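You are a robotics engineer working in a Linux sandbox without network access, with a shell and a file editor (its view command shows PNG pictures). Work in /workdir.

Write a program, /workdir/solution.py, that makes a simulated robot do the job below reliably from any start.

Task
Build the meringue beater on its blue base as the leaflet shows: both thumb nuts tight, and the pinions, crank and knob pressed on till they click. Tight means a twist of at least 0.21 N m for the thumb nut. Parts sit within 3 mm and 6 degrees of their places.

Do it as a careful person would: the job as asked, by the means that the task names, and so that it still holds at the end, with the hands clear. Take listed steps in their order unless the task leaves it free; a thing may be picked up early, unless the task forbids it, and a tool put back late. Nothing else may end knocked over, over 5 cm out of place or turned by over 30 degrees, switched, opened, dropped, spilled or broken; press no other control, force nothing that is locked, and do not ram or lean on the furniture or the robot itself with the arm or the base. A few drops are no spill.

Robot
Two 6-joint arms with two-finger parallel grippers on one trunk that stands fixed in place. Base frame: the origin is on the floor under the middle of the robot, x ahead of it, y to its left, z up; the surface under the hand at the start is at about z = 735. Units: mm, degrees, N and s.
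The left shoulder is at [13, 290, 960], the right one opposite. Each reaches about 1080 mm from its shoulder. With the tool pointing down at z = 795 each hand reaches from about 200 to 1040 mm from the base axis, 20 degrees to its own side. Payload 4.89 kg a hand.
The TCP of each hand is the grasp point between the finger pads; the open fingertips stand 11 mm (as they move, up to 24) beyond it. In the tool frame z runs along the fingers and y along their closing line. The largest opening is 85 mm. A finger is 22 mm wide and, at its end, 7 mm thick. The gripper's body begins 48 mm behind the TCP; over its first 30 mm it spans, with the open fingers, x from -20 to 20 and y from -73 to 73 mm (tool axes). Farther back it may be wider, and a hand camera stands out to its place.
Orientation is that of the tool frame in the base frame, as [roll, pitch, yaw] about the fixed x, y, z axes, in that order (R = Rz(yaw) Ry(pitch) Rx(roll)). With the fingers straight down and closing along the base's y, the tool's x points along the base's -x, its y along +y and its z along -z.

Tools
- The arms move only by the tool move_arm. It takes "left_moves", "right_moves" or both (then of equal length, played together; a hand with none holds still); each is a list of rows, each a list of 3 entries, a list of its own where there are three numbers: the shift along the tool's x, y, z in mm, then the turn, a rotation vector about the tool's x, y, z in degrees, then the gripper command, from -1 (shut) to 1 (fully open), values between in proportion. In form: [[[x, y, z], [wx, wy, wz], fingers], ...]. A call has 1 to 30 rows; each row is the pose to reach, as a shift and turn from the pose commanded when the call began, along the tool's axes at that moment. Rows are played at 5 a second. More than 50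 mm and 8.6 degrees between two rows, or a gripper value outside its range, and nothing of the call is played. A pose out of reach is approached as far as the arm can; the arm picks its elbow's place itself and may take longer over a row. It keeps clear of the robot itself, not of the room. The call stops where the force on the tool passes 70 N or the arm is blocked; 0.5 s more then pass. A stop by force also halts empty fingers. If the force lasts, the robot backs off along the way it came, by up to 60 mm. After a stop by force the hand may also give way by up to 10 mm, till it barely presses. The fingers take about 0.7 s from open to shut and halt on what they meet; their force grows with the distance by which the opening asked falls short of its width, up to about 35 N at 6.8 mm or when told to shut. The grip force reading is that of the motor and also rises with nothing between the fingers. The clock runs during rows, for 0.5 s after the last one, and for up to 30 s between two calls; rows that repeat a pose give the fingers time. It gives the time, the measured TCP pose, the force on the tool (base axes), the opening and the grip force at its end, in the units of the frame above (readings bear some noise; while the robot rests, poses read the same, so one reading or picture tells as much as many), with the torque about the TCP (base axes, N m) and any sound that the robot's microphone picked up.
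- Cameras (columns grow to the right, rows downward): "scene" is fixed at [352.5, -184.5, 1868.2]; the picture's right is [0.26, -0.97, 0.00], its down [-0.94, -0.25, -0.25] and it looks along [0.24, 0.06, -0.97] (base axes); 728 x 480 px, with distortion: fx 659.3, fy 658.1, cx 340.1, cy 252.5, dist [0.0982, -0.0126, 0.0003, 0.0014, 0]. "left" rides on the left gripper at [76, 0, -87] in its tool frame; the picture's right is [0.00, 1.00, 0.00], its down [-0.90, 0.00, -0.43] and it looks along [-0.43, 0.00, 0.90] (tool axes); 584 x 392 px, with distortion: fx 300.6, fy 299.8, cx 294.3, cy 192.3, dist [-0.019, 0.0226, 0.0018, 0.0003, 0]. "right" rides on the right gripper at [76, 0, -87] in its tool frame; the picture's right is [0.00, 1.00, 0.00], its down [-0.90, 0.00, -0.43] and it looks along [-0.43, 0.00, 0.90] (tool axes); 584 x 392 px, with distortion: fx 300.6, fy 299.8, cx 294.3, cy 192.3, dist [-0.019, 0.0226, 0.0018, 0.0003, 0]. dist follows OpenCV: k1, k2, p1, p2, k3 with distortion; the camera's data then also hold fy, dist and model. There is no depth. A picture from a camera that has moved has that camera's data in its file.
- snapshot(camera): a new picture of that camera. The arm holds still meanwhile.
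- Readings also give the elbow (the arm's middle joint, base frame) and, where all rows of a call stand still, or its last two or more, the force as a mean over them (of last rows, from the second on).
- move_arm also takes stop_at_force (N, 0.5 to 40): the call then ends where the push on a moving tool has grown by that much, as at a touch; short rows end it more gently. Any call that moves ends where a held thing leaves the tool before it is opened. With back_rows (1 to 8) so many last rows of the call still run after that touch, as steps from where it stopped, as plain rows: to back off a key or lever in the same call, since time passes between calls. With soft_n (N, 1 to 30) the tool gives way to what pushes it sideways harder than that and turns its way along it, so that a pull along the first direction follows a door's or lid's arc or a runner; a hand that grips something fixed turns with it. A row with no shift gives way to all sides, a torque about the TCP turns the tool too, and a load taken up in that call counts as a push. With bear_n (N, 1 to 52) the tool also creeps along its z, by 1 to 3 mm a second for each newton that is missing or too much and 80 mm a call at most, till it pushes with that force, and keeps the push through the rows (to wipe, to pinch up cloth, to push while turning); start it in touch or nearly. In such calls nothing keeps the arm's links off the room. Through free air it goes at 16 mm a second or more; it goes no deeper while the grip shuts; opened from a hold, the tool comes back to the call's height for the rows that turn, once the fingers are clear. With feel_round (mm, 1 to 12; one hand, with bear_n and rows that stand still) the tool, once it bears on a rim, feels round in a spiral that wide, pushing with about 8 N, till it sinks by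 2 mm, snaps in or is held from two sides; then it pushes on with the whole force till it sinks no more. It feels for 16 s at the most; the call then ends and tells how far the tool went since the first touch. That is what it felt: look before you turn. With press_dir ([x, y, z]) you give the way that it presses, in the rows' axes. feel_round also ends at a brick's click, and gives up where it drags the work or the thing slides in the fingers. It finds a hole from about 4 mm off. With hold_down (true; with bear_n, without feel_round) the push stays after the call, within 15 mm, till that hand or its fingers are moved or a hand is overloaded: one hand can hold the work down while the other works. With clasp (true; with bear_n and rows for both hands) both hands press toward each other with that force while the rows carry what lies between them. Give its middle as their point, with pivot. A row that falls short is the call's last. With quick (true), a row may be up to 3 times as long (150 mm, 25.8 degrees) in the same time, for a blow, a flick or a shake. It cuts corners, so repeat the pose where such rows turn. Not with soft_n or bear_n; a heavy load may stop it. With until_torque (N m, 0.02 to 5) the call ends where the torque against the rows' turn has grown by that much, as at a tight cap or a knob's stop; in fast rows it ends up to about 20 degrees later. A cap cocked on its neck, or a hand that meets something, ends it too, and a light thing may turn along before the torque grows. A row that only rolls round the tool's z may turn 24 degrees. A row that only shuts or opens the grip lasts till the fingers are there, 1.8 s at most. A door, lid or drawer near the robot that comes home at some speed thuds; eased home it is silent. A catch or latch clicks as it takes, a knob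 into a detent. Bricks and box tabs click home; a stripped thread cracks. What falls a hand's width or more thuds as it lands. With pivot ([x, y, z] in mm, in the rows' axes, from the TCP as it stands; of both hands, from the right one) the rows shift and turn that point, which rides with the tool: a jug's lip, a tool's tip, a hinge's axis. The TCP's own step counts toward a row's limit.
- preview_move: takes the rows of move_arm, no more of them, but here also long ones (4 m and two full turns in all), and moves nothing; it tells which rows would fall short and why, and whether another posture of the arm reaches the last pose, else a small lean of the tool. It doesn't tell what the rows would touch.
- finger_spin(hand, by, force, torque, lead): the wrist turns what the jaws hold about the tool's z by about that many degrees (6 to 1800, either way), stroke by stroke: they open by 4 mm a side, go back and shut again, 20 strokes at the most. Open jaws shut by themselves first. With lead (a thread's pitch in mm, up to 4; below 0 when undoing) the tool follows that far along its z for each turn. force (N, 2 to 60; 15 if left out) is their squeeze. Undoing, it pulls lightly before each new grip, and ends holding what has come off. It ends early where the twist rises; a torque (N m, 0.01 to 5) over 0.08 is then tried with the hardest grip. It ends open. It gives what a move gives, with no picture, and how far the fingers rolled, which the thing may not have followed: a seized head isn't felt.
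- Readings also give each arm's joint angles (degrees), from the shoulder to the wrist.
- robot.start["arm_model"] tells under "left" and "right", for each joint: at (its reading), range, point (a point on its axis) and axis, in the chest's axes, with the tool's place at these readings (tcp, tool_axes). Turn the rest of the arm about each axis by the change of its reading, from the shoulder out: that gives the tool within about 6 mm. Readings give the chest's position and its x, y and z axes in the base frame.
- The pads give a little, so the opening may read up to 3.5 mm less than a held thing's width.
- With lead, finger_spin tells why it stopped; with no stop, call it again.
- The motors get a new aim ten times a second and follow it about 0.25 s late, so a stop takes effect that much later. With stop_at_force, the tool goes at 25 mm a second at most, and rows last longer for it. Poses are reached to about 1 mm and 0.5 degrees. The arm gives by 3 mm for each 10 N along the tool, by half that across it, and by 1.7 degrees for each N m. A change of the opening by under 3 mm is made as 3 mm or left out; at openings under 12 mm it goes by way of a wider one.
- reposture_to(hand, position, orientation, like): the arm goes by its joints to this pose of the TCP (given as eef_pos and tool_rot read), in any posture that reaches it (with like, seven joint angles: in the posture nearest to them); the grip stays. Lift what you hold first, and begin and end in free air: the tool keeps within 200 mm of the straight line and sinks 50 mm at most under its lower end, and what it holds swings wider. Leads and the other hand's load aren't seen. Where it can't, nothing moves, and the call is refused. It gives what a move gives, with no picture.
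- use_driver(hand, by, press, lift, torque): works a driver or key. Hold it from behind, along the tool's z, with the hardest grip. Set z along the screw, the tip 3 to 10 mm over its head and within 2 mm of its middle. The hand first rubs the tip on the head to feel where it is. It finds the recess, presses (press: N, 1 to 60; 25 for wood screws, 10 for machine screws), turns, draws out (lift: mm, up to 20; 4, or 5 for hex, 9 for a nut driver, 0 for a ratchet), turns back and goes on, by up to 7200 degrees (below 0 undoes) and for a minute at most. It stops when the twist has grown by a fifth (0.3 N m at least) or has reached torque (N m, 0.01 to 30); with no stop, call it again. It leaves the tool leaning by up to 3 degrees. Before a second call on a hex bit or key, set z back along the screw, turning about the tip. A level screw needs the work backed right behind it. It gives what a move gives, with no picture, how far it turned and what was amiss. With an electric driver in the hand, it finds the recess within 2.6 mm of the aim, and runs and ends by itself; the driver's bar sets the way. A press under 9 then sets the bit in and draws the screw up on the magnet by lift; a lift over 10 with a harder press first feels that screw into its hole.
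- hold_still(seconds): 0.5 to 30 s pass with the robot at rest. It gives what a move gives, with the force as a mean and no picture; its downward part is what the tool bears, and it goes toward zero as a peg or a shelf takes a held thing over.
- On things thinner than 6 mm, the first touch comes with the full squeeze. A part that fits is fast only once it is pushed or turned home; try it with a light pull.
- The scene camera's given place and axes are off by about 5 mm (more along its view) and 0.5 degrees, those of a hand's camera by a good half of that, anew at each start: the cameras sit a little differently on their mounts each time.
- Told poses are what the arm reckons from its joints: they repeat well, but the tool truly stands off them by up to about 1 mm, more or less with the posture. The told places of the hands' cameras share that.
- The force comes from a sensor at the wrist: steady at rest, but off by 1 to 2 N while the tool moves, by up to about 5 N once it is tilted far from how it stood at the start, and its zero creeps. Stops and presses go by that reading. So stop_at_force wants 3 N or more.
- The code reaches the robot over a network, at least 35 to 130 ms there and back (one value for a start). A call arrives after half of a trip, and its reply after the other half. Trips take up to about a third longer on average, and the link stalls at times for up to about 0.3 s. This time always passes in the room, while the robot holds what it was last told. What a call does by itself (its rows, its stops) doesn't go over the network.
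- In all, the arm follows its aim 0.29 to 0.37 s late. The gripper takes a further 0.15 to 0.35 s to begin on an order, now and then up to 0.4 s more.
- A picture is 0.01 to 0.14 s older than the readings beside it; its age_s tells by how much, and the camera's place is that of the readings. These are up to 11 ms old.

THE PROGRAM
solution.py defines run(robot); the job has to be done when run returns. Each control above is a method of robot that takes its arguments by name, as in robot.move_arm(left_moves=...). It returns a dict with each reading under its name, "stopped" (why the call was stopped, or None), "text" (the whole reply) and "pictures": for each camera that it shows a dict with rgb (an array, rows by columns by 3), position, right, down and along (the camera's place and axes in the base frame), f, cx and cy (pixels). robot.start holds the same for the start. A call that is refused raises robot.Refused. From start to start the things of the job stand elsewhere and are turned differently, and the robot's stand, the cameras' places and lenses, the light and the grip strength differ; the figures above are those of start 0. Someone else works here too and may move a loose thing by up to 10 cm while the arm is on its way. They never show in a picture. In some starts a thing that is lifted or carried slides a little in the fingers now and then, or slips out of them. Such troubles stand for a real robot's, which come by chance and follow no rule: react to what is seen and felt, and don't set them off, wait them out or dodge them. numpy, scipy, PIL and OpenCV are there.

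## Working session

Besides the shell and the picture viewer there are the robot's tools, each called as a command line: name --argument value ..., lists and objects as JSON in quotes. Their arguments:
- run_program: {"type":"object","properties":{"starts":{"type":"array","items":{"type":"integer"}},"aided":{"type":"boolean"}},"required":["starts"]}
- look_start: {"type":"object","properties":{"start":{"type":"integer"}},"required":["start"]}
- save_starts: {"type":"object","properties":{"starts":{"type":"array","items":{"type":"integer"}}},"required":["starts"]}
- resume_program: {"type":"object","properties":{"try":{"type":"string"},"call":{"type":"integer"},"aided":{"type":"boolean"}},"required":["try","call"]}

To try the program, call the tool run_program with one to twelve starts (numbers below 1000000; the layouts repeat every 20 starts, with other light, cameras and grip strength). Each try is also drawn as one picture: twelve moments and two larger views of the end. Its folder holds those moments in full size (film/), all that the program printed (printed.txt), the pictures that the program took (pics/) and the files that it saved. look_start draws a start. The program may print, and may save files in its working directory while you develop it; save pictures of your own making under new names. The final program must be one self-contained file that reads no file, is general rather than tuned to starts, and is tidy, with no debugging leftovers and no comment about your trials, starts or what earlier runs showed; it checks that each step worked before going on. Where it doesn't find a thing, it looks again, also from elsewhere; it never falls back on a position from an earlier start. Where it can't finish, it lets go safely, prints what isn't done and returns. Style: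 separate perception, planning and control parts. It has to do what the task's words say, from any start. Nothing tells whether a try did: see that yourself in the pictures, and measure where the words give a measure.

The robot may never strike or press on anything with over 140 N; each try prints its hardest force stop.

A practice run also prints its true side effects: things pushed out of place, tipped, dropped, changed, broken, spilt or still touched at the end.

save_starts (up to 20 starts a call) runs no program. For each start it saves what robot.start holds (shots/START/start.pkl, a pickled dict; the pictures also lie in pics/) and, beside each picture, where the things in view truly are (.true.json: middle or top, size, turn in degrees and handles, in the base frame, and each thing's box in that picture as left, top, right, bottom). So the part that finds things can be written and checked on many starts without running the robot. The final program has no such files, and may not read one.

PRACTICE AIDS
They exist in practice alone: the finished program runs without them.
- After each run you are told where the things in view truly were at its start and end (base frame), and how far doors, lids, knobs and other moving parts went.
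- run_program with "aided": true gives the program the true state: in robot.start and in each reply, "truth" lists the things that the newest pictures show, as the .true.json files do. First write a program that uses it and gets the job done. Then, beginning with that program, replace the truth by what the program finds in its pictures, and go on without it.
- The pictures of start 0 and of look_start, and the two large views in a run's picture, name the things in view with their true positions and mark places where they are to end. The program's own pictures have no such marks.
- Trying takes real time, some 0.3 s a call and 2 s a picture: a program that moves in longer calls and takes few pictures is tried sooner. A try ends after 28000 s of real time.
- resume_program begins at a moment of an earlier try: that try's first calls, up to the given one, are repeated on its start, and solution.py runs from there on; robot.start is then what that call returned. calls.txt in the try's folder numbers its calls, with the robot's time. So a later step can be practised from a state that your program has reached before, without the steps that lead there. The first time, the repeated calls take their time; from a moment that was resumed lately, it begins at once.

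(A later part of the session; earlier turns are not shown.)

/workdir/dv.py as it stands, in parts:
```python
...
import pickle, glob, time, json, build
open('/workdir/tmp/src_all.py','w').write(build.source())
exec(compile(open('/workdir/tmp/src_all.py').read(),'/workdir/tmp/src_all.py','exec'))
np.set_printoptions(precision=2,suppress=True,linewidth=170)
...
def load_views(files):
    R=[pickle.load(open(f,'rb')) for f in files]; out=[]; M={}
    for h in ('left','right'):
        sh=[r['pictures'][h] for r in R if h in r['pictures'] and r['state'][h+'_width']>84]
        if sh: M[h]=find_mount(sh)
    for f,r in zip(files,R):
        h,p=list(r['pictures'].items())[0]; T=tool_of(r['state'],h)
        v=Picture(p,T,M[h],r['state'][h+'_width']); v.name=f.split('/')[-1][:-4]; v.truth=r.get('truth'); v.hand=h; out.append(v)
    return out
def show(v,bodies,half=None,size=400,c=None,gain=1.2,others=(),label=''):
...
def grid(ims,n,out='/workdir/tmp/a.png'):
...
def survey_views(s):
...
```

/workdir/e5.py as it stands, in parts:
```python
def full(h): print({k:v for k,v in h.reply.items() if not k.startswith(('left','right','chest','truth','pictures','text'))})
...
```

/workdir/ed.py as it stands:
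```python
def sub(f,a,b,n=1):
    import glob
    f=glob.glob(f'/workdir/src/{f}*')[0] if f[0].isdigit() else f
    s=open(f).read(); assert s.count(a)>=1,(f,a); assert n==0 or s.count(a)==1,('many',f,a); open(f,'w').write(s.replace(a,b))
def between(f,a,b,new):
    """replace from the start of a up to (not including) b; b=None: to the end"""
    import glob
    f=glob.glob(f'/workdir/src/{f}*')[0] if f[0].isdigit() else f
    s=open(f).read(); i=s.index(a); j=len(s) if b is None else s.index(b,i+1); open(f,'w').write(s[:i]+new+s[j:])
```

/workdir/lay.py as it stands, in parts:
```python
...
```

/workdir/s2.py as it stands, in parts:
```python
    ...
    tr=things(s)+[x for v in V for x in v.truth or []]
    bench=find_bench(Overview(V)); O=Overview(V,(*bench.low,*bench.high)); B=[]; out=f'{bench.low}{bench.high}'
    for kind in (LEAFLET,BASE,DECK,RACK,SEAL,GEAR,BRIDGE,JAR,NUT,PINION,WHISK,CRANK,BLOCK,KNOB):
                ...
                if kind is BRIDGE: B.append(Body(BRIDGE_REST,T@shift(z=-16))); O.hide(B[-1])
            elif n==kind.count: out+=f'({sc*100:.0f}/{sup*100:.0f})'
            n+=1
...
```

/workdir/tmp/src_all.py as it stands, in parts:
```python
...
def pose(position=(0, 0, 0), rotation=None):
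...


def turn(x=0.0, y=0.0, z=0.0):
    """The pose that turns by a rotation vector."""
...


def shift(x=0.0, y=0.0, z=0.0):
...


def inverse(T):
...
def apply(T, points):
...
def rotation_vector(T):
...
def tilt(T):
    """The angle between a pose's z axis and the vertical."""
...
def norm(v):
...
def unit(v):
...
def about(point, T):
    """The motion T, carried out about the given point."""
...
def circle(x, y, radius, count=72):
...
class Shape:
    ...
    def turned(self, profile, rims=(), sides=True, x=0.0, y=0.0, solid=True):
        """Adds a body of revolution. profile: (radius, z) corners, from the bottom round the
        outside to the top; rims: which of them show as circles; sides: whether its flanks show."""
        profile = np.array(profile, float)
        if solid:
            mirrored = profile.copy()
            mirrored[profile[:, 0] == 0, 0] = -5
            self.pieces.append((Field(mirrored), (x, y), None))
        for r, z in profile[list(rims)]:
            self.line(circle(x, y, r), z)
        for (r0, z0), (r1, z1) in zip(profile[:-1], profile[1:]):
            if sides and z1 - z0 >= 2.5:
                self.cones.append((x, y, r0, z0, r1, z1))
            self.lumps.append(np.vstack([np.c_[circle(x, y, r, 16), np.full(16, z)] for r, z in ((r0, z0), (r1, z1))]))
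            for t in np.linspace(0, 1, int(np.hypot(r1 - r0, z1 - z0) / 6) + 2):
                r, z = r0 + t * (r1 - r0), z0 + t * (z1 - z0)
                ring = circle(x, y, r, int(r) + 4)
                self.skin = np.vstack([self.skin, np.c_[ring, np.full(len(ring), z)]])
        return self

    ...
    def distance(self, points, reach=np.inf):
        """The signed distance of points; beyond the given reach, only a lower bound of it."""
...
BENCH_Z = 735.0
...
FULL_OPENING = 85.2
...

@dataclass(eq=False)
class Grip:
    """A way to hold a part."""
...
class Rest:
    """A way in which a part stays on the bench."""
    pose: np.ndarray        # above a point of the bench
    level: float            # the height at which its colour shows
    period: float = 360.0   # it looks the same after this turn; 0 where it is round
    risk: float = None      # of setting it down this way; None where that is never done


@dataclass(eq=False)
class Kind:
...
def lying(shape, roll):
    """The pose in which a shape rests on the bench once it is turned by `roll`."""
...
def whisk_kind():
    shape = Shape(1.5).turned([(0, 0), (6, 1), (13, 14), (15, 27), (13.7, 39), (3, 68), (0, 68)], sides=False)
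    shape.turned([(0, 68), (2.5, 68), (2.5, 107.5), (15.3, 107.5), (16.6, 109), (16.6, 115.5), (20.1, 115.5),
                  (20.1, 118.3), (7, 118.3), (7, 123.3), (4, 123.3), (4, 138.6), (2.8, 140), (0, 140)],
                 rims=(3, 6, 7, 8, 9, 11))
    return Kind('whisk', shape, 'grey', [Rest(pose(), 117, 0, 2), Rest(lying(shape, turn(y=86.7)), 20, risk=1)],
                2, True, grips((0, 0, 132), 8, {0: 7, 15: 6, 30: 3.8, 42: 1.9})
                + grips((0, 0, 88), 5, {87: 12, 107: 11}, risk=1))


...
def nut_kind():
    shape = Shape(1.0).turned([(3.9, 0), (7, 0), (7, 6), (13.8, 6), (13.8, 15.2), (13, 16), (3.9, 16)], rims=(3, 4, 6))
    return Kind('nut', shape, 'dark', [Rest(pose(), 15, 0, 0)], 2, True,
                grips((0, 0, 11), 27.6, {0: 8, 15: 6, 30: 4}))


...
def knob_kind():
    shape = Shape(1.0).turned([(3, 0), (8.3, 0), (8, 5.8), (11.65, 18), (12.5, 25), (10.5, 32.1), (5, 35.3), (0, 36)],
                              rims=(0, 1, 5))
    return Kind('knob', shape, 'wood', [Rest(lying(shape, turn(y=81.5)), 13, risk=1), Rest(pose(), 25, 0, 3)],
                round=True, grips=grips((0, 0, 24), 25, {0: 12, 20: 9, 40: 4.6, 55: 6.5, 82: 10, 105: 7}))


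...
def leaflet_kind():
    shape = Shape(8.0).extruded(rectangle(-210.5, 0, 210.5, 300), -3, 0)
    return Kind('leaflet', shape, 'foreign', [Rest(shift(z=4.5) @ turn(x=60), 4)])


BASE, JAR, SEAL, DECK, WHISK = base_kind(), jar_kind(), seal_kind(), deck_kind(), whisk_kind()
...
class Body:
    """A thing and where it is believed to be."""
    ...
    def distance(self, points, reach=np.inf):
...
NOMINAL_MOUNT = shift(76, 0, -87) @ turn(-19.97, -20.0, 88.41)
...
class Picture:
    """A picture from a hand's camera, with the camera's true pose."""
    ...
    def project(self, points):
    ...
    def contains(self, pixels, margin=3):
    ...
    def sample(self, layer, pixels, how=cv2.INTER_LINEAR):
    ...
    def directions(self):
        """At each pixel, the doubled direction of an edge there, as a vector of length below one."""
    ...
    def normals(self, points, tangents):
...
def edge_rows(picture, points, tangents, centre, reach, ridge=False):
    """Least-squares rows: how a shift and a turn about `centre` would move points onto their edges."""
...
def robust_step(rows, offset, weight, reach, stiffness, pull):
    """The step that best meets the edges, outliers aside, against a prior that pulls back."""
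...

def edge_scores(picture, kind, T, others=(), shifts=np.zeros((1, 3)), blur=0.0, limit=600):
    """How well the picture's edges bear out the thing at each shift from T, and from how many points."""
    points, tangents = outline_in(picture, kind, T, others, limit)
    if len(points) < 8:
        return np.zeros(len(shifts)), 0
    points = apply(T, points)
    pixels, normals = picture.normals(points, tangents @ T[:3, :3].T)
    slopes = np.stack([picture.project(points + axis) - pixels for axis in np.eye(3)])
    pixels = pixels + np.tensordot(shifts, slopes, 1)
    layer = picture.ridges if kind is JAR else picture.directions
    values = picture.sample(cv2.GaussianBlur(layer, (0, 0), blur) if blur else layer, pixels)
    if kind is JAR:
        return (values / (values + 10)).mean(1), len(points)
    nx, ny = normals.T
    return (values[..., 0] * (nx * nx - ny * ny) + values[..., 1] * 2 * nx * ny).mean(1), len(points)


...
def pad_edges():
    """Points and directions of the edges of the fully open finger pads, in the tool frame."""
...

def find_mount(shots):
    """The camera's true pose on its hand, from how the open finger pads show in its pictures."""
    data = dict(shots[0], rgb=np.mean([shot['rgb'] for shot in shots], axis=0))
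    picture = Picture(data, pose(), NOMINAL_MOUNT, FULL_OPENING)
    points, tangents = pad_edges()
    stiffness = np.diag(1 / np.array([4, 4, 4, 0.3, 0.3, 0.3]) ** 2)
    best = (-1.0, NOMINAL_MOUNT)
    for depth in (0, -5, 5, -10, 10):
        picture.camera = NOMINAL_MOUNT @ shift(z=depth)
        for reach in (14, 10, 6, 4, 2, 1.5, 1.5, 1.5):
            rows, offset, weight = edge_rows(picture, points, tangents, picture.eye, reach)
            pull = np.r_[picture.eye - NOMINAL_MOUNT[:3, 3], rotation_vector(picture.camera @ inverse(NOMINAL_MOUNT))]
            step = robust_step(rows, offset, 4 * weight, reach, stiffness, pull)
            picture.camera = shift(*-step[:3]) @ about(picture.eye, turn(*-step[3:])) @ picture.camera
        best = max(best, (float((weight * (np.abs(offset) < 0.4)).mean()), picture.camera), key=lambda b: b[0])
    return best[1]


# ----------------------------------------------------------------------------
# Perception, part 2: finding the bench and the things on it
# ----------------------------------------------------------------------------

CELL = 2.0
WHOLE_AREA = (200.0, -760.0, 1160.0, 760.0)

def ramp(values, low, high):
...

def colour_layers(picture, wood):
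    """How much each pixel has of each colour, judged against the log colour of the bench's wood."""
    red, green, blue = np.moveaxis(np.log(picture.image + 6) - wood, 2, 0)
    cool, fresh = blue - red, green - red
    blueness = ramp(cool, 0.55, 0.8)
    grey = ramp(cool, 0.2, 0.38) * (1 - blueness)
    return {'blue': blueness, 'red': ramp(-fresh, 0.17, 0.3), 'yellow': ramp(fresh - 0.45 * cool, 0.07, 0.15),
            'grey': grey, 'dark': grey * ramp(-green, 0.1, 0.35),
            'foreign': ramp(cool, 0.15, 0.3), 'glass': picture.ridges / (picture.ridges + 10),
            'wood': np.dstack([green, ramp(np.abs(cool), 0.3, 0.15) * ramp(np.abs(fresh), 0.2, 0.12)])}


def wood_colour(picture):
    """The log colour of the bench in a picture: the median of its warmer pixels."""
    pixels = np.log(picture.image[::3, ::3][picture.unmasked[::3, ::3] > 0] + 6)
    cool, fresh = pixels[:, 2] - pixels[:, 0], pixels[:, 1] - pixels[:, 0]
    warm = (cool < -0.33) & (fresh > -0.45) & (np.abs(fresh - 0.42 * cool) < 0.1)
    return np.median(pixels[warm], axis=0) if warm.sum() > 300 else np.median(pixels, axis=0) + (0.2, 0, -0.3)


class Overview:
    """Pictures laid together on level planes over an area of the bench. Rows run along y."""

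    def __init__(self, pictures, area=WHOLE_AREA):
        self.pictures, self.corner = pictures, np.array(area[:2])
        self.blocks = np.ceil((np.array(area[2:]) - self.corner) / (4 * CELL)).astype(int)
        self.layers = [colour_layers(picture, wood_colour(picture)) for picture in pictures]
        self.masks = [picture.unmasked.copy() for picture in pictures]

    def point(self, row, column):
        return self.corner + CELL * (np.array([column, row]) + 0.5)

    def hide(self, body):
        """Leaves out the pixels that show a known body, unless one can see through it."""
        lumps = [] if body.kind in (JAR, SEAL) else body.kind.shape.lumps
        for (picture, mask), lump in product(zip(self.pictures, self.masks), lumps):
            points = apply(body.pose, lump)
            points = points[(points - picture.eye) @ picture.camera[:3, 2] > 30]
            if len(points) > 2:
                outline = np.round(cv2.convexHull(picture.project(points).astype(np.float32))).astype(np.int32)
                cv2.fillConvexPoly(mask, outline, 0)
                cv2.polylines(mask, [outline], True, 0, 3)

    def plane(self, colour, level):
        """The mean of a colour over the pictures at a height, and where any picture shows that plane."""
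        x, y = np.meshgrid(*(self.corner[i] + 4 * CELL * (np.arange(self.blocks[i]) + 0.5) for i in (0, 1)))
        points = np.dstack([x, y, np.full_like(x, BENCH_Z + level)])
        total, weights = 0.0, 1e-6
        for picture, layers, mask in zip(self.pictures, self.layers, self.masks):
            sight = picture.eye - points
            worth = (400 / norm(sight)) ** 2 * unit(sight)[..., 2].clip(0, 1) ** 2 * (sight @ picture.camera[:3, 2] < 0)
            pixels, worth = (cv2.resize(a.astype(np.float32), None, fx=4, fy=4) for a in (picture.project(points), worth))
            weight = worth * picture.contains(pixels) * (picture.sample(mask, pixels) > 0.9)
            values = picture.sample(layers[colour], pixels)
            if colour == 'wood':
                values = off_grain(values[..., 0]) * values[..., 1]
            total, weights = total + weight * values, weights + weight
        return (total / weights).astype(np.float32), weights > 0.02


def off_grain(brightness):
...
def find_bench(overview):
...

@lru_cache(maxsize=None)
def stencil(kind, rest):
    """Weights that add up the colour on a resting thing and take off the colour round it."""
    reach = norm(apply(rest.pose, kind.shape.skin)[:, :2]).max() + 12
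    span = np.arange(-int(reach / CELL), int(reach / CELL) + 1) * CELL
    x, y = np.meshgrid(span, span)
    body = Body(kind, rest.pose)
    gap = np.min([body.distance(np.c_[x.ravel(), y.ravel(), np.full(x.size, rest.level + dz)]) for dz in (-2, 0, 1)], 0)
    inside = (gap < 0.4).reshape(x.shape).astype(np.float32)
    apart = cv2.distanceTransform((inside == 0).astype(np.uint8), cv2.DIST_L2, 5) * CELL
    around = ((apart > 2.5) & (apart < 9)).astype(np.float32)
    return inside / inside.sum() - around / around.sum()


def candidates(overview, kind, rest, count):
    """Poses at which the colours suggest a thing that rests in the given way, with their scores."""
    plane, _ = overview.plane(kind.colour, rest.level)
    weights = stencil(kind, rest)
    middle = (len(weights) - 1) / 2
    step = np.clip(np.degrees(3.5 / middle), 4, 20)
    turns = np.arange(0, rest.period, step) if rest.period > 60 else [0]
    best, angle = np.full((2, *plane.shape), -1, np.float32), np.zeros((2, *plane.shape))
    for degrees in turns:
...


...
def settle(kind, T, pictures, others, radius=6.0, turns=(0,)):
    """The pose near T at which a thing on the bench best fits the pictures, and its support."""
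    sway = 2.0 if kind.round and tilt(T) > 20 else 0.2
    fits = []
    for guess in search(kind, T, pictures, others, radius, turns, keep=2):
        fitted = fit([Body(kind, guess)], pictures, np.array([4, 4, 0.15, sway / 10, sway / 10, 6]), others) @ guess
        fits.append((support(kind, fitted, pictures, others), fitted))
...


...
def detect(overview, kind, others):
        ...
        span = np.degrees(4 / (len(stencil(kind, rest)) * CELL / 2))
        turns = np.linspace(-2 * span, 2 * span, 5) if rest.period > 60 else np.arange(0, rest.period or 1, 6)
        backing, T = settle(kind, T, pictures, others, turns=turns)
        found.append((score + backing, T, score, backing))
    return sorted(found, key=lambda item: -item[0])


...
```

View /workdir/tmp/a.png

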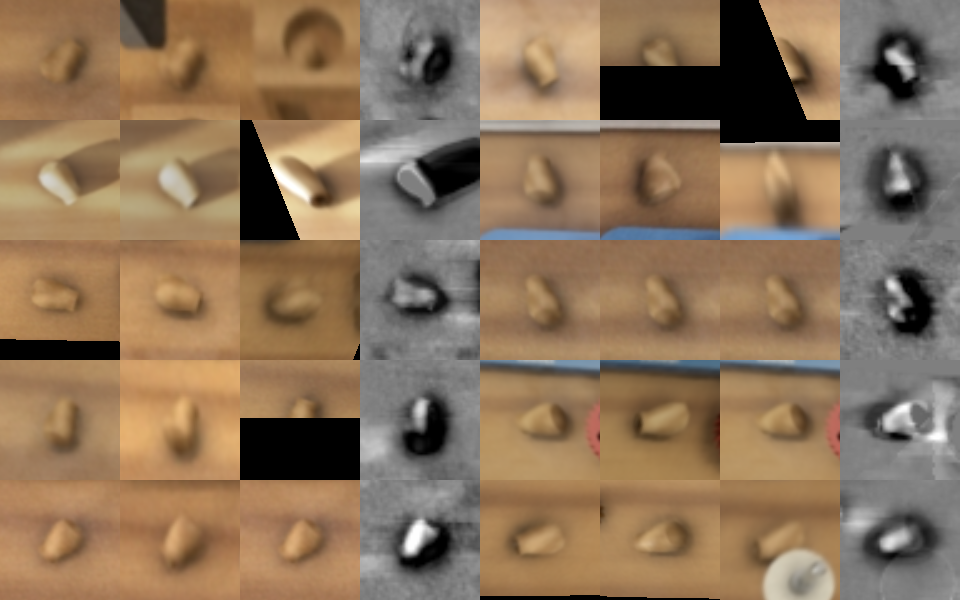

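```bash
cd /workdir && cat > s6.py <<'EOF'
from dv import *
V=survey_views(6); W=survey_views(10)
ims=[show(v,[],size=300) for v in V[1:3]+V[4:5]+W[1:2]+W[4:6]]
grid(ims,3)
EOF
python3 s6.py
```

```text
(no output)
```

View /workdir/tmp/a.png

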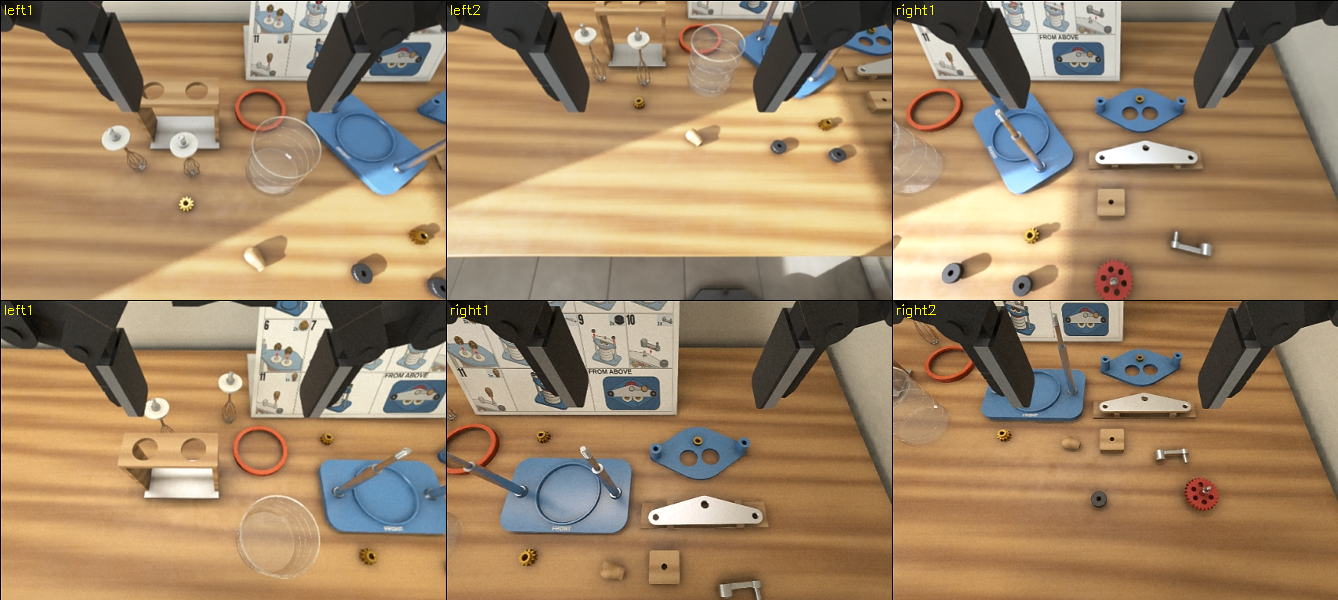

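```bash
cd /workdir && cat > s7.py <<'EOF'
from dv import *
ims=[]
pts,tan=pad_edges()
for s in range(20):
    V=survey_views(s); out=f'{s}'
    for k in (0,3):
        v=V[k]; M=inverse(v.tool)@v.camera
        p=Picture(dict(v.data,rgb=np.mean([w.data['rgb'] for w in V[k:k+3]],0)),pose(),M,85.2)
        r,o,w=edge_rows(p,pts,tan,p.eye,1.5)
        out+=f"  | {M[:3,3]-NOMINAL_MOUNT[:3,3]} {rotation_vector(M@inverse(NOMINAL_MOUNT))} inl {(np.abs(o)<.4).mean():.2f} w{w.mean():.2f} rms {np.sqrt(np.median(o**2)):.2f}"
        if s==10:
            im=np.clip(cv2.resize(p.data['rgb'][...,::-1],None,fx=3,fy=3,interpolation=cv2.INTER_CUBIC)*1.6,0,255).astype(np.uint8)
            for q in (p.project(pts)+.5)*3-.5: cv2.circle(im,tuple(np.round(q*8).astype(int)),8,(0,255,0),-1,cv2.LINE_AA,3)
            ims.append(im[700:,200:1550][::-1,::-1])
    print(out)
grid(ims,1)
EOF
python3 s7.py
```

```text
0  | [ 3.17 -0.74 -2.23] [-0.22  0.17 -0.15] inl 0.99 w0.96 rms 0.13  | [1.42 1.24 1.26] [-0.27 -0.37 -0.17] inl 0.99 w0.96 rms 0.06
1  | [-1.01 -0.59  0.79] [ 0.04  0.1  -0.19] inl 0.99 w0.94 rms 0.12  | [ 0.69 -1.92  1.17] [-0.01 -0.01 -0.16] inl 0.97 w0.94 rms 0.08
2  | [ 2.89 -1.24  0.94] [-0.22  0.08  0.34] inl 1.00 w0.99 rms 0.12  | [-1.3   1.5   0.27] [-0.07  0.12  0.02] inl 0.99 w0.98 rms 0.06
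3  | [ 1.35 -0.02  1.78] [-0.05 -0.19 -0.18] inl 0.96 w0.95 rms 0.05  | [ 1.74  0.88 -0.57] [-0.13 -0.07 -0.1 ] inl 0.99 w0.97 rms 0.07
4  | [-0.07  1.61  2.72] [ 0.03 -0.12  0.05] inl 0.99 w0.99 rms 0.04  | [-0.28 -1.23  0.53] [-0.17 -0.22 -0.17] inl 0.95 w0.97 rms 0.05
5  | [ 0.64  0.43 -2.86] [-0.11  0.   -0.13] inl 1.00 w0.99 rms 0.05  | [ 1.54 -1.41  4.31] [-0.16 -0.15  0.12] inl 0.97 w0.97 rms 0.07
6  | [-0.6   1.55  4.83] [-0.02 -0.1  -0.07] inl 0.99 w0.98 rms 0.06  | [ 1.34 -1.19  5.49] [-0.08 -0.22  0.04] inl 0.99 w0.98 rms 0.05
7  | [ 1.6   3.22 -3.87] [ 0.04  0.12 -0.08] inl 0.95 w0.97 rms 0.13  | [-1.29 -0.75  2.14] [ 0.14  0.22 -0.1 ] inl 0.99 w0.99 rms 0.06
8  | [-0.39 -2.18  7.03] [-0.    0.07  0.18] inl 1.00 w1.00 rms 0.08  | [ 2.29 -0.67  0.22] [-0.02  0.27 -0.11] inl 0.97 w0.97 rms 0.05
9  | [-0.99  1.16 -1.91] [0.16 0.21 0.11] inl 0.94 w0.96 rms 0.16  | [ 3.03 -2.04 -0.28] [-0.02  0.22 -0.06] inl 0.99 w0.97 rms 0.05
10  | [ 2.56  0.27 -4.13] [-0.08 -0.02 -0.35] inl 0.93 w0.94 rms 0.06  | [1.77 2.02 4.7 ] [-0.38 -0.56  0.7 ] inl 0.61 w0.87 rms 0.34
11  | [-2.17  3.33  2.84] [-0.45  0.03  0.19] inl 0.97 w0.99 rms 0.11  | [-2.12  1.29 -0.57] [-0.12  0.32  0.01] inl 0.88 w0.94 rms 0.14
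12  | [-4.52  0.93  1.46] [ 0.03  0.05 -0.09] inl 0.97 w0.96 rms 0.06  | [-2.06 -0.43  3.47] [-0.01 -0.23 -0.15] inl 0.95 w0.95 rms 0.08
13  | [0.   0.41 1.48] [ 0.02 -0.06  0.03] inl 0.99 w1.00 rms 0.11  | [-1.4  -0.22  2.5 ] [ 0.02 -0.06 -0.17] inl 0.99 w1.00 rms 0.04
14  | [ 2.9   0.32 -2.03] [ 0.14  0.22 -0.46] inl 0.99 w0.97 rms 0.08  | [-1.68  1.7   0.1 ] [-0.09  0.1   0.25] inl 0.98 w0.97 rms 0.09
15  | [ 1.26 -1.54  1.59] [-0.11 -0.06  0.13] inl 0.99 w1.00 rms 0.05  | [-2.06 -0.14  5.53] [-0.46  0.03 -0.2 ] inl 0.99 w0.98 rms 0.05
16  | [-0.69  1.28  1.49] [-0.26 -0.01  0.28] inl 0.97 w0.97 rms 0.07  | [-0.2  -2.38 -0.32] [ 0.15  0.1  -0.01] inl 0.99 w0.97 rms 0.12
17  | [ 1.42  4.1  -0.85] [ 0.03 -0.01  0.14] inl 0.96 w0.98 rms 0.04  | [ 2.97 -1.85 -2.22] [ 0.03 -0.21 -0.04] inl 0.99 w0.98 rms 0.05
18  | [-1.86 -0.58 -3.89] [-0.13  0.16 -0.11] inl 0.98 w0.98 rms 0.06  | [ 0.08  0.68 -1.94] [-0.14 -0.13 -0.2 ] inl 0.94 w0.95 rms 0.09
19  | [-2.44  1.06  2.57] [-0.06 -0.08 -0.39] inl 0.99 w0.96 rms 0.08  | [ 1.56 -2.19 -0.92] [-0.25 -0.52 -0.11] inl 0.99 w0.98 rms 0.07
```

View /workdir/tmp/a.png

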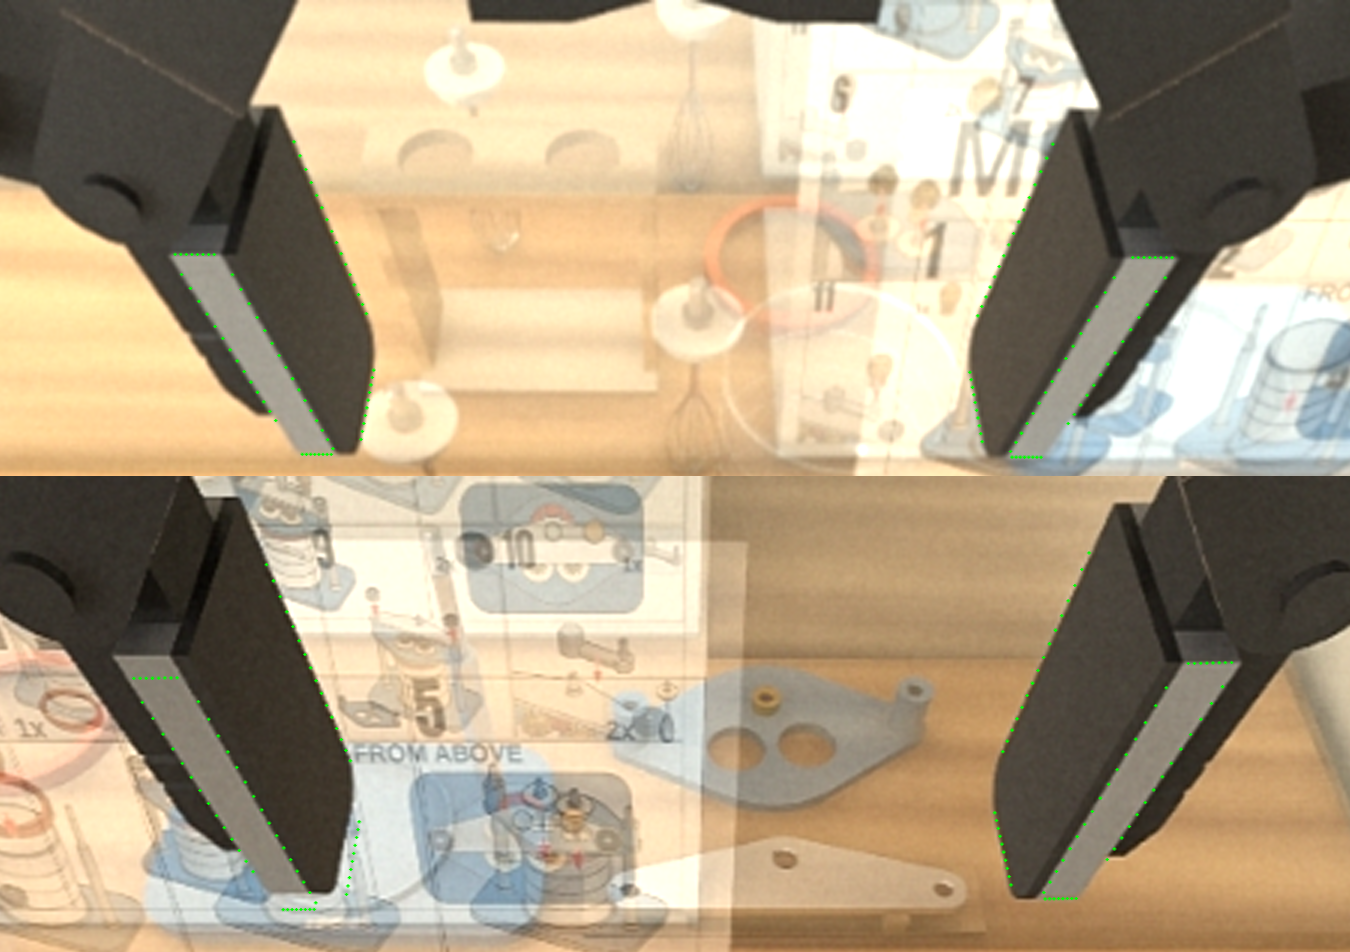

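```bash
cd /workdir && python3 - <<'EOF'
from ed import *
between('30','def find_mount(shots):',None,'''def find_mount(shots):
    """The camera's true pose on its hand, from how the open finger pads show in its pictures,
    and the share of the pads' edges that bear it out."""
    data = dict(shots[0], rgb=np.mean([shot['rgb'] for shot in shots], axis=0))
    picture = Picture(data, pose(), NOMINAL_MOUNT, FULL_OPENING)
    points, tangents = pad_edges()
    offsets = np.array(list(product(np.arange(-10, 10.1, 0.8), repeat=3)))
    scores = agreement(picture.sample(cv2.GaussianBlur(picture.directions, (0, 0), 1.5),
                                      picture.project(points - offsets[:, None])), picture.normals(points, tangents)[1])
    stiffness = np.diag(1 / np.array([4, 4, 4, 0.3, 0.3, 0.3]) ** 2)
    results = []
    for offset in offsets[np.argsort(-scores)[:60:5]]:
        picture.camera = shift(*offset) @ NOMINAL_MOUNT
        for reach in (5, 4, 3, 2, 1.5, 1.5, 1.5):
            rows, miss, weight = edge_rows(picture, points, tangents, picture.eye, reach)
            pull = np.r_[picture.eye - NOMINAL_MOUNT[:3, 3], rotation_vector(picture.camera @ inverse(NOMINAL_MOUNT))]
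            step = robust_step(rows, miss, 4 * weight, reach, stiffness, pull)
            picture.camera = shift(*-step[:3]) @ about(picture.eye, turn(*-step[3:])) @ picture.camera
        results.append((picture.camera, float((weight * (np.abs(miss) < 0.4)).mean())))
    return max(results, key=lambda result: result[1])
''')
sub('30','''    nx, ny = normals.T
    return (values[..., 0] * (nx * nx - ny * ny) + values[..., 1] * 2 * nx * ny).mean(1), len(points)
''','''    return agreement(values, normals), len(points)
''')
sub('30','''def edge_scores(''','''def agreement(directions, normals):
    """How well each row of sampled edge directions agrees with the expected normals."""
    nx, ny = normals.T
    return (directions[..., 0] * (nx * nx - ny * ny) + directions[..., 1] * 2 * nx * ny).mean(1)


def edge_scores(''')
sub('dv.py','M[h]=find_mount(sh)','M[h]=find_mount(sh)[0]')
EOF
sed -i 's/if s==10:/if s==99:/; s/^grid.*//' s7.py; python3 s7.py | sed -n '1,2p;10,13p;20p'
```

```text
0  | [ 3.17 -0.72 -2.23] [-0.22  0.16 -0.14] inl 0.99 w0.96 rms 0.13  | [1.41 1.26 1.26] [-0.27 -0.36 -0.17] inl 0.99 w0.96 rms 0.06
1  | [-0.99 -0.61  0.8 ] [ 0.03  0.09 -0.2 ] inl 0.99 w0.94 rms 0.11  | [ 0.69 -1.93  1.18] [-0.02 -0.02 -0.16] inl 0.97 w0.94 rms 0.08
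9  | [-0.99  1.12 -1.9 ] [0.14 0.21 0.1 ] inl 0.95 w0.96 rms 0.14  | [ 3.03 -2.05 -0.28] [-0.02  0.22 -0.06] inl 0.99 w0.97 rms 0.05
10  | [ 2.58  0.28 -4.11] [-0.08 -0.04 -0.34] inl 0.93 w0.95 rms 0.07  | [1.11 0.78 5.35] [ 0.14  0.02 -0.36] inl 0.99 w0.97 rms 0.06
11  | [-2.18  3.29  2.83] [-0.46  0.03  0.17] inl 0.98 w0.99 rms 0.13  | [-2.16  1.3  -0.59] [-0.11  0.35  0.02] inl 0.92 w0.94 rms 0.16
12  | [-4.52  0.93  1.47] [ 0.03  0.05 -0.09] inl 0.97 w0.96 rms 0.06  | [-2.06 -0.45  3.47] [-0.02 -0.23 -0.16] inl 0.95 w0.95 rms 0.08
19  | [-2.44  1.05  2.57] [-0.06 -0.08 -0.4 ] inl 0.99 w0.96 rms 0.11  | [ 1.55 -2.22 -0.92] [-0.26 -0.52 -0.12] inl 0.99 w0.98 rms 0.07
```

```bash
cd /workdir && python3 - <<'EOF'
from ed import *
sub('10','''            self.lumps.append(np.vstack([np.c_[circle(x, y, r, 16), np.full(16, z)] for r, z in ((r0, z0), (r1, z1))]))
''','')
sub('10','''        for (r0, z0), (r1, z1) in zip(profile[:-1], profile[1:]):
''','''        rings = np.array([np.c_[circle(x, y, r, 16), np.full(16, z)] for r, z in profile])
        if profile[:, 0].min() > 20:
            self.lumps += [rings[:, [k - 1, k]].reshape(-1, 3) for k in range(16)]
        else:
            self.lumps += [np.vstack(pair) for pair in zip(rings[:-1], rings[1:])]
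        for (r0, z0), (r1, z1) in zip(profile[:-1], profile[1:]):
''')
sub('20',"Kind('nut', shape, 'dark'","Kind('nut', shape, 'grey'")
sub('20',"Kind('knob', shape, 'wood'","Kind('knob', shape, 'rough'")
sub('20',"""[Rest(pose(), 117, 0, 2), Rest(lying(shape, turn(y=86.7)), 20, risk=1)],
                2, True,""","""rests, 2, True,
               """)
sub('20',"""    return Kind('whisk',""","""    rests = [Rest(pose(), 117, 0, 2), Rest(lying(shape, turn(y=86.7)), 20, risk=1),
             Rest(lying(shape, turn(y=93)), 24)]
    return Kind('whisk',""")
sub('20',"""    risk: float = None      # of setting it down this way; None where that is never done
""","""    risk: float = None      # of setting it down this way; None where that is never done
    depth: float = 1.0      # how far above `level` it adds to the coloured patch
""")
sub('20',"Rest(shift(z=4.5) @ turn(x=60), 4)","Rest(shift(z=4.5) @ turn(x=60), 4, depth=70)")
between('35','def colour_layers','def wood_colour','''def colour_layers(picture, wood):
    """How much each pixel has of each colour, judged against the log colour of the bench's wood."""
    red, green, blue = np.moveaxis(np.log(picture.image + 6) - wood, 2, 0)
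    cool, fresh = blue - red, green - red
    blueness = ramp(cool, 0.55, 0.8)
    return {'blue': blueness, 'red': ramp(-fresh, 0.17, 0.3), 'yellow': ramp(fresh - 0.45 * cool, 0.07, 0.15),
            'grey': ramp(cool, 0.2, 0.38) * (1 - blueness), 'foreign': ramp(cool, 0.15, 0.3),
            'glass': picture.ridges / (picture.ridges + 10), 'wood': green, 'rough': green}


''')
between('35','class Overview','@dataclass\nclass Bench','''class Overview:
    """Pictures laid together on level planes over an area of the bench. Rows run along y."""

    def __init__(self, pictures, low, high):
        self.pictures, self.corner = pictures, np.array(low, float)
        self.blocks = np.ceil((high - self.corner) / (4 * CELL)).astype(int)
        self.layers = [colour_layers(picture, wood_colour(picture)) for picture in pictures]
        self.heights = [np.where(picture.unmasked > 0, -100, 1000).astype(np.float32) for picture in pictures]

    def point(self, row, column):
        return self.corner + CELL * (np.array([column, row]) + 0.5)

    def hide(self, body):
        """Notes how high a known body stands at the pixels that show it."""
        for (picture, heights), lump in product(zip(self.pictures, self.heights), body.kind.shape.lumps):
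            points = apply(body.pose, lump)
            points = points[(points - picture.eye) @ picture.camera[:3, 2] > 30]
            if len(points) > 2 and body.kind is not JAR:
                outline = np.round(cv2.convexHull(picture.project(points).astype(np.float32))).astype(np.int32)
                cover = cv2.fillConvexPoly(np.zeros(heights.shape, np.uint8), outline, 1)
                cover = cv2.polylines(cover, [outline], True, 1, 3) > 0
                heights[cover] = np.maximum(heights[cover], points[:, 2].max() - BENCH_Z)

    def plane(self, colour, level):
        """The mean of a colour over the pictures at a height, and where any picture shows that plane."""
        x, y = np.meshgrid(*(self.corner[i] + 4 * CELL * (np.arange(self.blocks[i]) + 0.5) for i in (0, 1)))
        points = np.dstack([x, y, np.full_like(x, BENCH_Z + level)])
        total, weights = 0.0, 1e-6
        for picture, layers, heights in zip(self.pictures, self.layers, self.heights):
            sight = picture.eye - points
            worth = (400 / norm(sight)) ** 2 * unit(sight)[..., 2].clip(0, 1) ** 2
            worth *= sight @ picture.camera[:3, 2] < 0
            pixels, worth = (cv2.resize(grid.astype(np.float32), None, fx=4, fy=4)
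                             for grid in (picture.project(points), worth))
            free = picture.contains(pixels) & (picture.sample(heights, pixels, cv2.INTER_NEAREST) < level - 40)
            values = picture.sample(layers[colour], pixels)
            if colour == 'wood':
                values = off_grain(values)
            elif colour == 'rough':
                values, free = against_grain(values), cv2.erode(free.astype(np.uint8), np.ones((5, 3), np.uint8))
            total, weights = total + worth * free * values, weights + worth * free
        return (total / weights).astype(np.float32), weights > 0.02


def off_grain(brightness):
    """How far the brightness departs from that of the wood's grain, which runs down the columns."""
    coarse = cv2.resize(brightness, None, fx=1, fy=0.25, interpolation=cv2.INTER_AREA)
    grain = cv2.resize(median_filter(coarse, size=(15, 1)), brightness.shape[::-1])
    return np.clip((brightness - grain) / 0.2, -1, 1)


def against_grain(brightness):
    """How much the brightness changes along the wood's grain."""
    return ramp(np.abs(cv2.Sobel(brightness, cv2.CV_32F, 0, 1)) / (8 * CELL), 0.004, 0.02)


''')
sub('35','WHOLE_AREA = (200.0, -760.0, 1160.0, 760.0)','WHOLE_AREA = np.array([(200.0, -760.0), (1300.0, 760.0)])')
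between('35','@lru_cache(maxsize=None)\ndef stencil','def candidates','''@lru_cache(maxsize=None)
def stencil(kind, rest):
    """Weights that add up the colour on a resting thing and take off the colour round it."""
    halo = 9.0 if kind.colour == 'rough' else 0.0
    reach = norm(apply(rest.pose, kind.shape.skin)[:, :2]).max() + halo + 12
    span = np.arange(-int(reach / CELL), int(reach / CELL) + 1) * CELL
    x, y = np.meshgrid(span, span)
    body = Body(kind, rest.pose)
    gap = np.min([body.distance(np.c_[x.ravel(), y.ravel(), np.full(x.size, rest.level + dz)], 1.0)
                  for dz in np.arange(-2, rest.depth + 0.1, 1.5)], 0)
    apart = cv2.distanceTransform((gap >= 0.4).reshape(x.shape).astype(np.uint8), cv2.DIST_L2, 5) * CELL
    inside, around = apart <= halo / 2, (apart > halo + 2.5) & (apart < halo + 9)
    return (inside / inside.sum() - around / around.sum()).astype(np.float32)


''')
sub('35','''    sway = 2.0 if kind.round and tilt(T) > 20 else 0.2
''','''    freedom = np.array([4, 4, 1, 3, 3, 6] if kind is WHISK and tilt(T) > 20 else [4, 4, 0.15, 0.1, 0.1, 6])
''')
sub('35',"np.array([4, 4, 0.15, sway / 10, sway / 10, 6])","freedom")
sub('35','''        turns = np.linspace(-2 * span, 2 * span, 5) if rest.period > 60 else np.arange(0, rest.period or 1, 6)
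''','''        turns = np.linspace(-2 * span, 2 * span, 5) if rest.period > 60 else np.arange(0, rest.period or 1, 6)
        if kind.colour == 'rough':
            turns = np.arange(0, rest.period or 1, 20)
''')
sub('35',"settle(kind, T, pictures, others, turns=turns)","settle(kind, T, pictures, others, 10 if kind.colour == 'rough' else 6, turns)")
sub('s2.py',"bench=find_bench(Overview(V)); O=Overview(V,(*bench.low,*bench.high)); B=[]; out=f'{bench.low}{bench.high}'","bench=find_bench(Overview(V,*WHOLE_AREA)); O=Overview(V,bench.low,bench.high); B=[]; out=''")
sub('s2.py',"            elif n==kind.count:","            elif n==kind.count or e<12:")
sub('s2.py',"""f'({sc*100:.0f}/{sup*100:.0f})'""","""f'({sc*100:.0f}/{sup*100:.0f}'+'*'*int(0<=e<12)+')'""")
EOF
cat > all2.sh <<'EOF'
python3 $1 0 1 2 3 4 5 6 7 8 9 > tmp/o1.txt 2>&1 &
python3 $1 10 11 12 13 14 15 16 17 18 19 > tmp/o2.txt 2>&1; wait; cat tmp/o1.txt tmp/o2.txt
EOF
sed -i "s#^open('/workdir/tmp/src_all.py','w').write(build.source())#_src=build.source(); open('/workdir/tmp/src_all.py','w').write(_src)#; s#exec(compile(open('/workdir/tmp/src_all.py').read()#exec(compile(_src#" dv.py
sh all2.sh s2.py | sed -E 's/ (base|deck|seal|gear|jar|pini|brid):[^ !]* / /g;s/ (base|deck|seal|gear|jar|pini|brid):[^ !]* / /g;s/ (base|deck|seal|gear|jar|pini|brid):[^ !]* / /g'
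```

```text
0 21s  leaf:45/91!21,(45/27) rack:79/61, nut:73/81,77/63,(66/22) whis:92/73,57/17!818,(55/13) cran:68/54,(65/44) bloc:105/78,(43/21) knob:64/23!5,(52/0)
1 22s  leaf:44/90!20,(44/22) rack:55/64,(36/10) nut:79/80,80/71,(55/10) whis:97/68,56/22!343,(56/6) cran:76/51,(68/34) bloc:108/71, knob:64/36,(62/22)
2 21s  leaf:43/91!20,(42/22) rack:62/66,(41/6) nut:78/80,80/78,(67/11) whis:95/73,79/74,(55/15) cran:74/23!744,(70/26) bloc:92/74,(70/17) knob:62/36,(62/-6)
3 23s  leaf:45/32!270,(43/23) base:28/27!20, deck:24/20!223, rack:74/66,(48/30) brid:57/33!278, nut:77/83,79/81,(47/21) whis:81/73,59/66,(54/15) cran:72/46,(64/30) bloc:100/80,(53/34) knob:59/53,(55/25)
4 20s  leaf:45/90!20,(45/26) rack:49/60,(35/11) nut:84/78,79/81,(50/36) whis:96/63,62/24!326,(54/26) cran:63/43,(64/28) bloc:102/80, knob:52/36,(55/1)
5 22s  leaf:43/91,(42/43)(44/24)(44/18)(41/19)(43/-1) rack:64/61,(39/17) nut:77/79,79/76,(68/10) whis:94/62,56/15!193,(61/5) cran:76/50,(76/32) bloc:106/67,(48/17) knob:48/47,(62/1)
6 23s  leaf:47/92!20,(48/33) rack:52/57,(34/11) nut:69/73,64/77,(55/21) whis:95/68,60/16!393,(62/13) cran:78/50,(72/44) bloc:94/66,(45/21) knob:61/49,(54/24)
7 21s  leaf:47/90!22,(47/10) rack:63/60,(43/19) nut:79/77,78/78,(67/11) whis:95/75,95/69,(59/20) cran:83/37,(74/20) bloc:120/73,(57/16) knob:53/46,(65/1)
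8 22s  leaf:46/90,(42/40)(43/21)(43/21)(46/4)(42/5) rack:67/68,(42/15) nut:82/81,79/80,(54/26) whis:92/72,97/64,(56/12) cran:75/47,(68/30) bloc:99/74,(49/19) knob:53/31!4,(62/-3)
9 22s  leaf:42/90!20,(42/29) rack:56/57,(34/22) nut:76/71,77/68,(68/11) whis:95/71,90/67,(57/25) cran:78/53,(73/23) bloc:116/66,(52/16) knob:71/45,(59/-1)
10 21s  leaf:46/88!21,(46/29) rack:78/64, nut:86/74,82/78,(66/21) whis:96/74,94/70,(56/27) cran:75/54,(69/31) bloc:109/80, knob:45/35,(52/6)
11 21s  leaf:45/88,(43/31)(43/27)(43/18)(43/18)(45/11) rack:86/60, nut:81/75,78/78,(55/30) whis:88/71,60/14!762,(61/8) cran:80/40,(68/36) bloc:105/73,(44/17) knob:47/20!161,(62/5)
12 21s  leaf:45/92!21,(46/29) rack:73/65,(38/13) nut:74/80,76/74,(62/26) whis:97/74,97/72,(60/21) cran:77/43,(70/32) bloc:101/81,(45/30) knob:60/38!15,(51/4)
13 22s  leaf:43/87,(39/36)(40/31)(40/21)(40/17)(43/10) rack:65/71,(38/11) nut:78/80,76/80,(61/13) whis:96/75,55/18!725,(55/10) cran:80/36!651,(72/40*) bloc:83/71,(40/11) knob:62/32,(56/26)
14 20s  leaf:44/92!20,(41/10) rack:70/61,(41/5) nut:80/83,78/79,(59/22) whis:94/74,59/11!622,(59/8) cran:82/48,(67/36) bloc:119/79,(54/21) knob:73/26,(63/-2)
15 21s  leaf:48/92,(48/29)(44/18)(42/18)(43/12) rack:55/67,(34/7) nut:82/80,83/78,(52/24) whis:94/69,92/70,(59/16) cran:79/42,(67/16) bloc:84/75,(36/26) knob:46/54,(52/1)
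16 22s  leaf:44/89!22,(40/17) rack:59/65,(38/12) nut:77/74,79/67,(55/9) whis:96/72,92/59,(56/5) cran:77/44!8,(68/33) bloc:101/69,(45/18) knob:59/33,(58/4)
17 20s  leaf:44/90!23,(41/33) rack:68/68,(37/12) nut:74/75,71/66,(55/36) whis:96/78,94/70,(58/11) cran:81/53,(65/22) bloc:105/75, knob:67/30,(52/1)
18 21s  leaf:48/88,(44/44)(49/13)(42/10) rack:62/63,(38/17) nut:78/77,76/76,(51/25) whis:91/73,87/66,(55/20) cran:80/47,(78/42) bloc:106/62,(53/12) knob:53/31,(62/1)
19 19s  leaf:51/86!18,(51/29) rack:76/61,(41/4) nut:78/71,77/72,(52/8) whis:96/71,95/66,(55/29) cran:76/52,(68/34) bloc:109/81, knob:46/39,(52/3)
```

```bash
cd /workdir && cat > s8.py <<'EOF'
from dv import *
ims=[]
for s in (3,0,2,10):
    V=survey_views(s); O=Overview(V,*WHOLE_AREA); f,seen=O.plane('foreign',0); b=find_bench(O); print(s,b)
    im=np.dstack([f*255,f*255,np.where(seen,f*255,120)]).astype(np.uint8)
    ims.append(cv2.resize(im.transpose(1,0,2)[::-1,::-1],None,fx=.6,fy=.6))
grid(ims,2)
EOF
python3 s8.py
```

```text
3 Bench(low=array([ 201., -627.]), high=array([1035.,  759.]))
0 Bench(low=array([ 201., -629.]), high=array([1033.,  759.]))
2 Bench(low=array([ 381., -627.]), high=array([1183.,  759.]))
10 Bench(low=array([ 201., -627.]), high=array([1035.,  759.]))
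```

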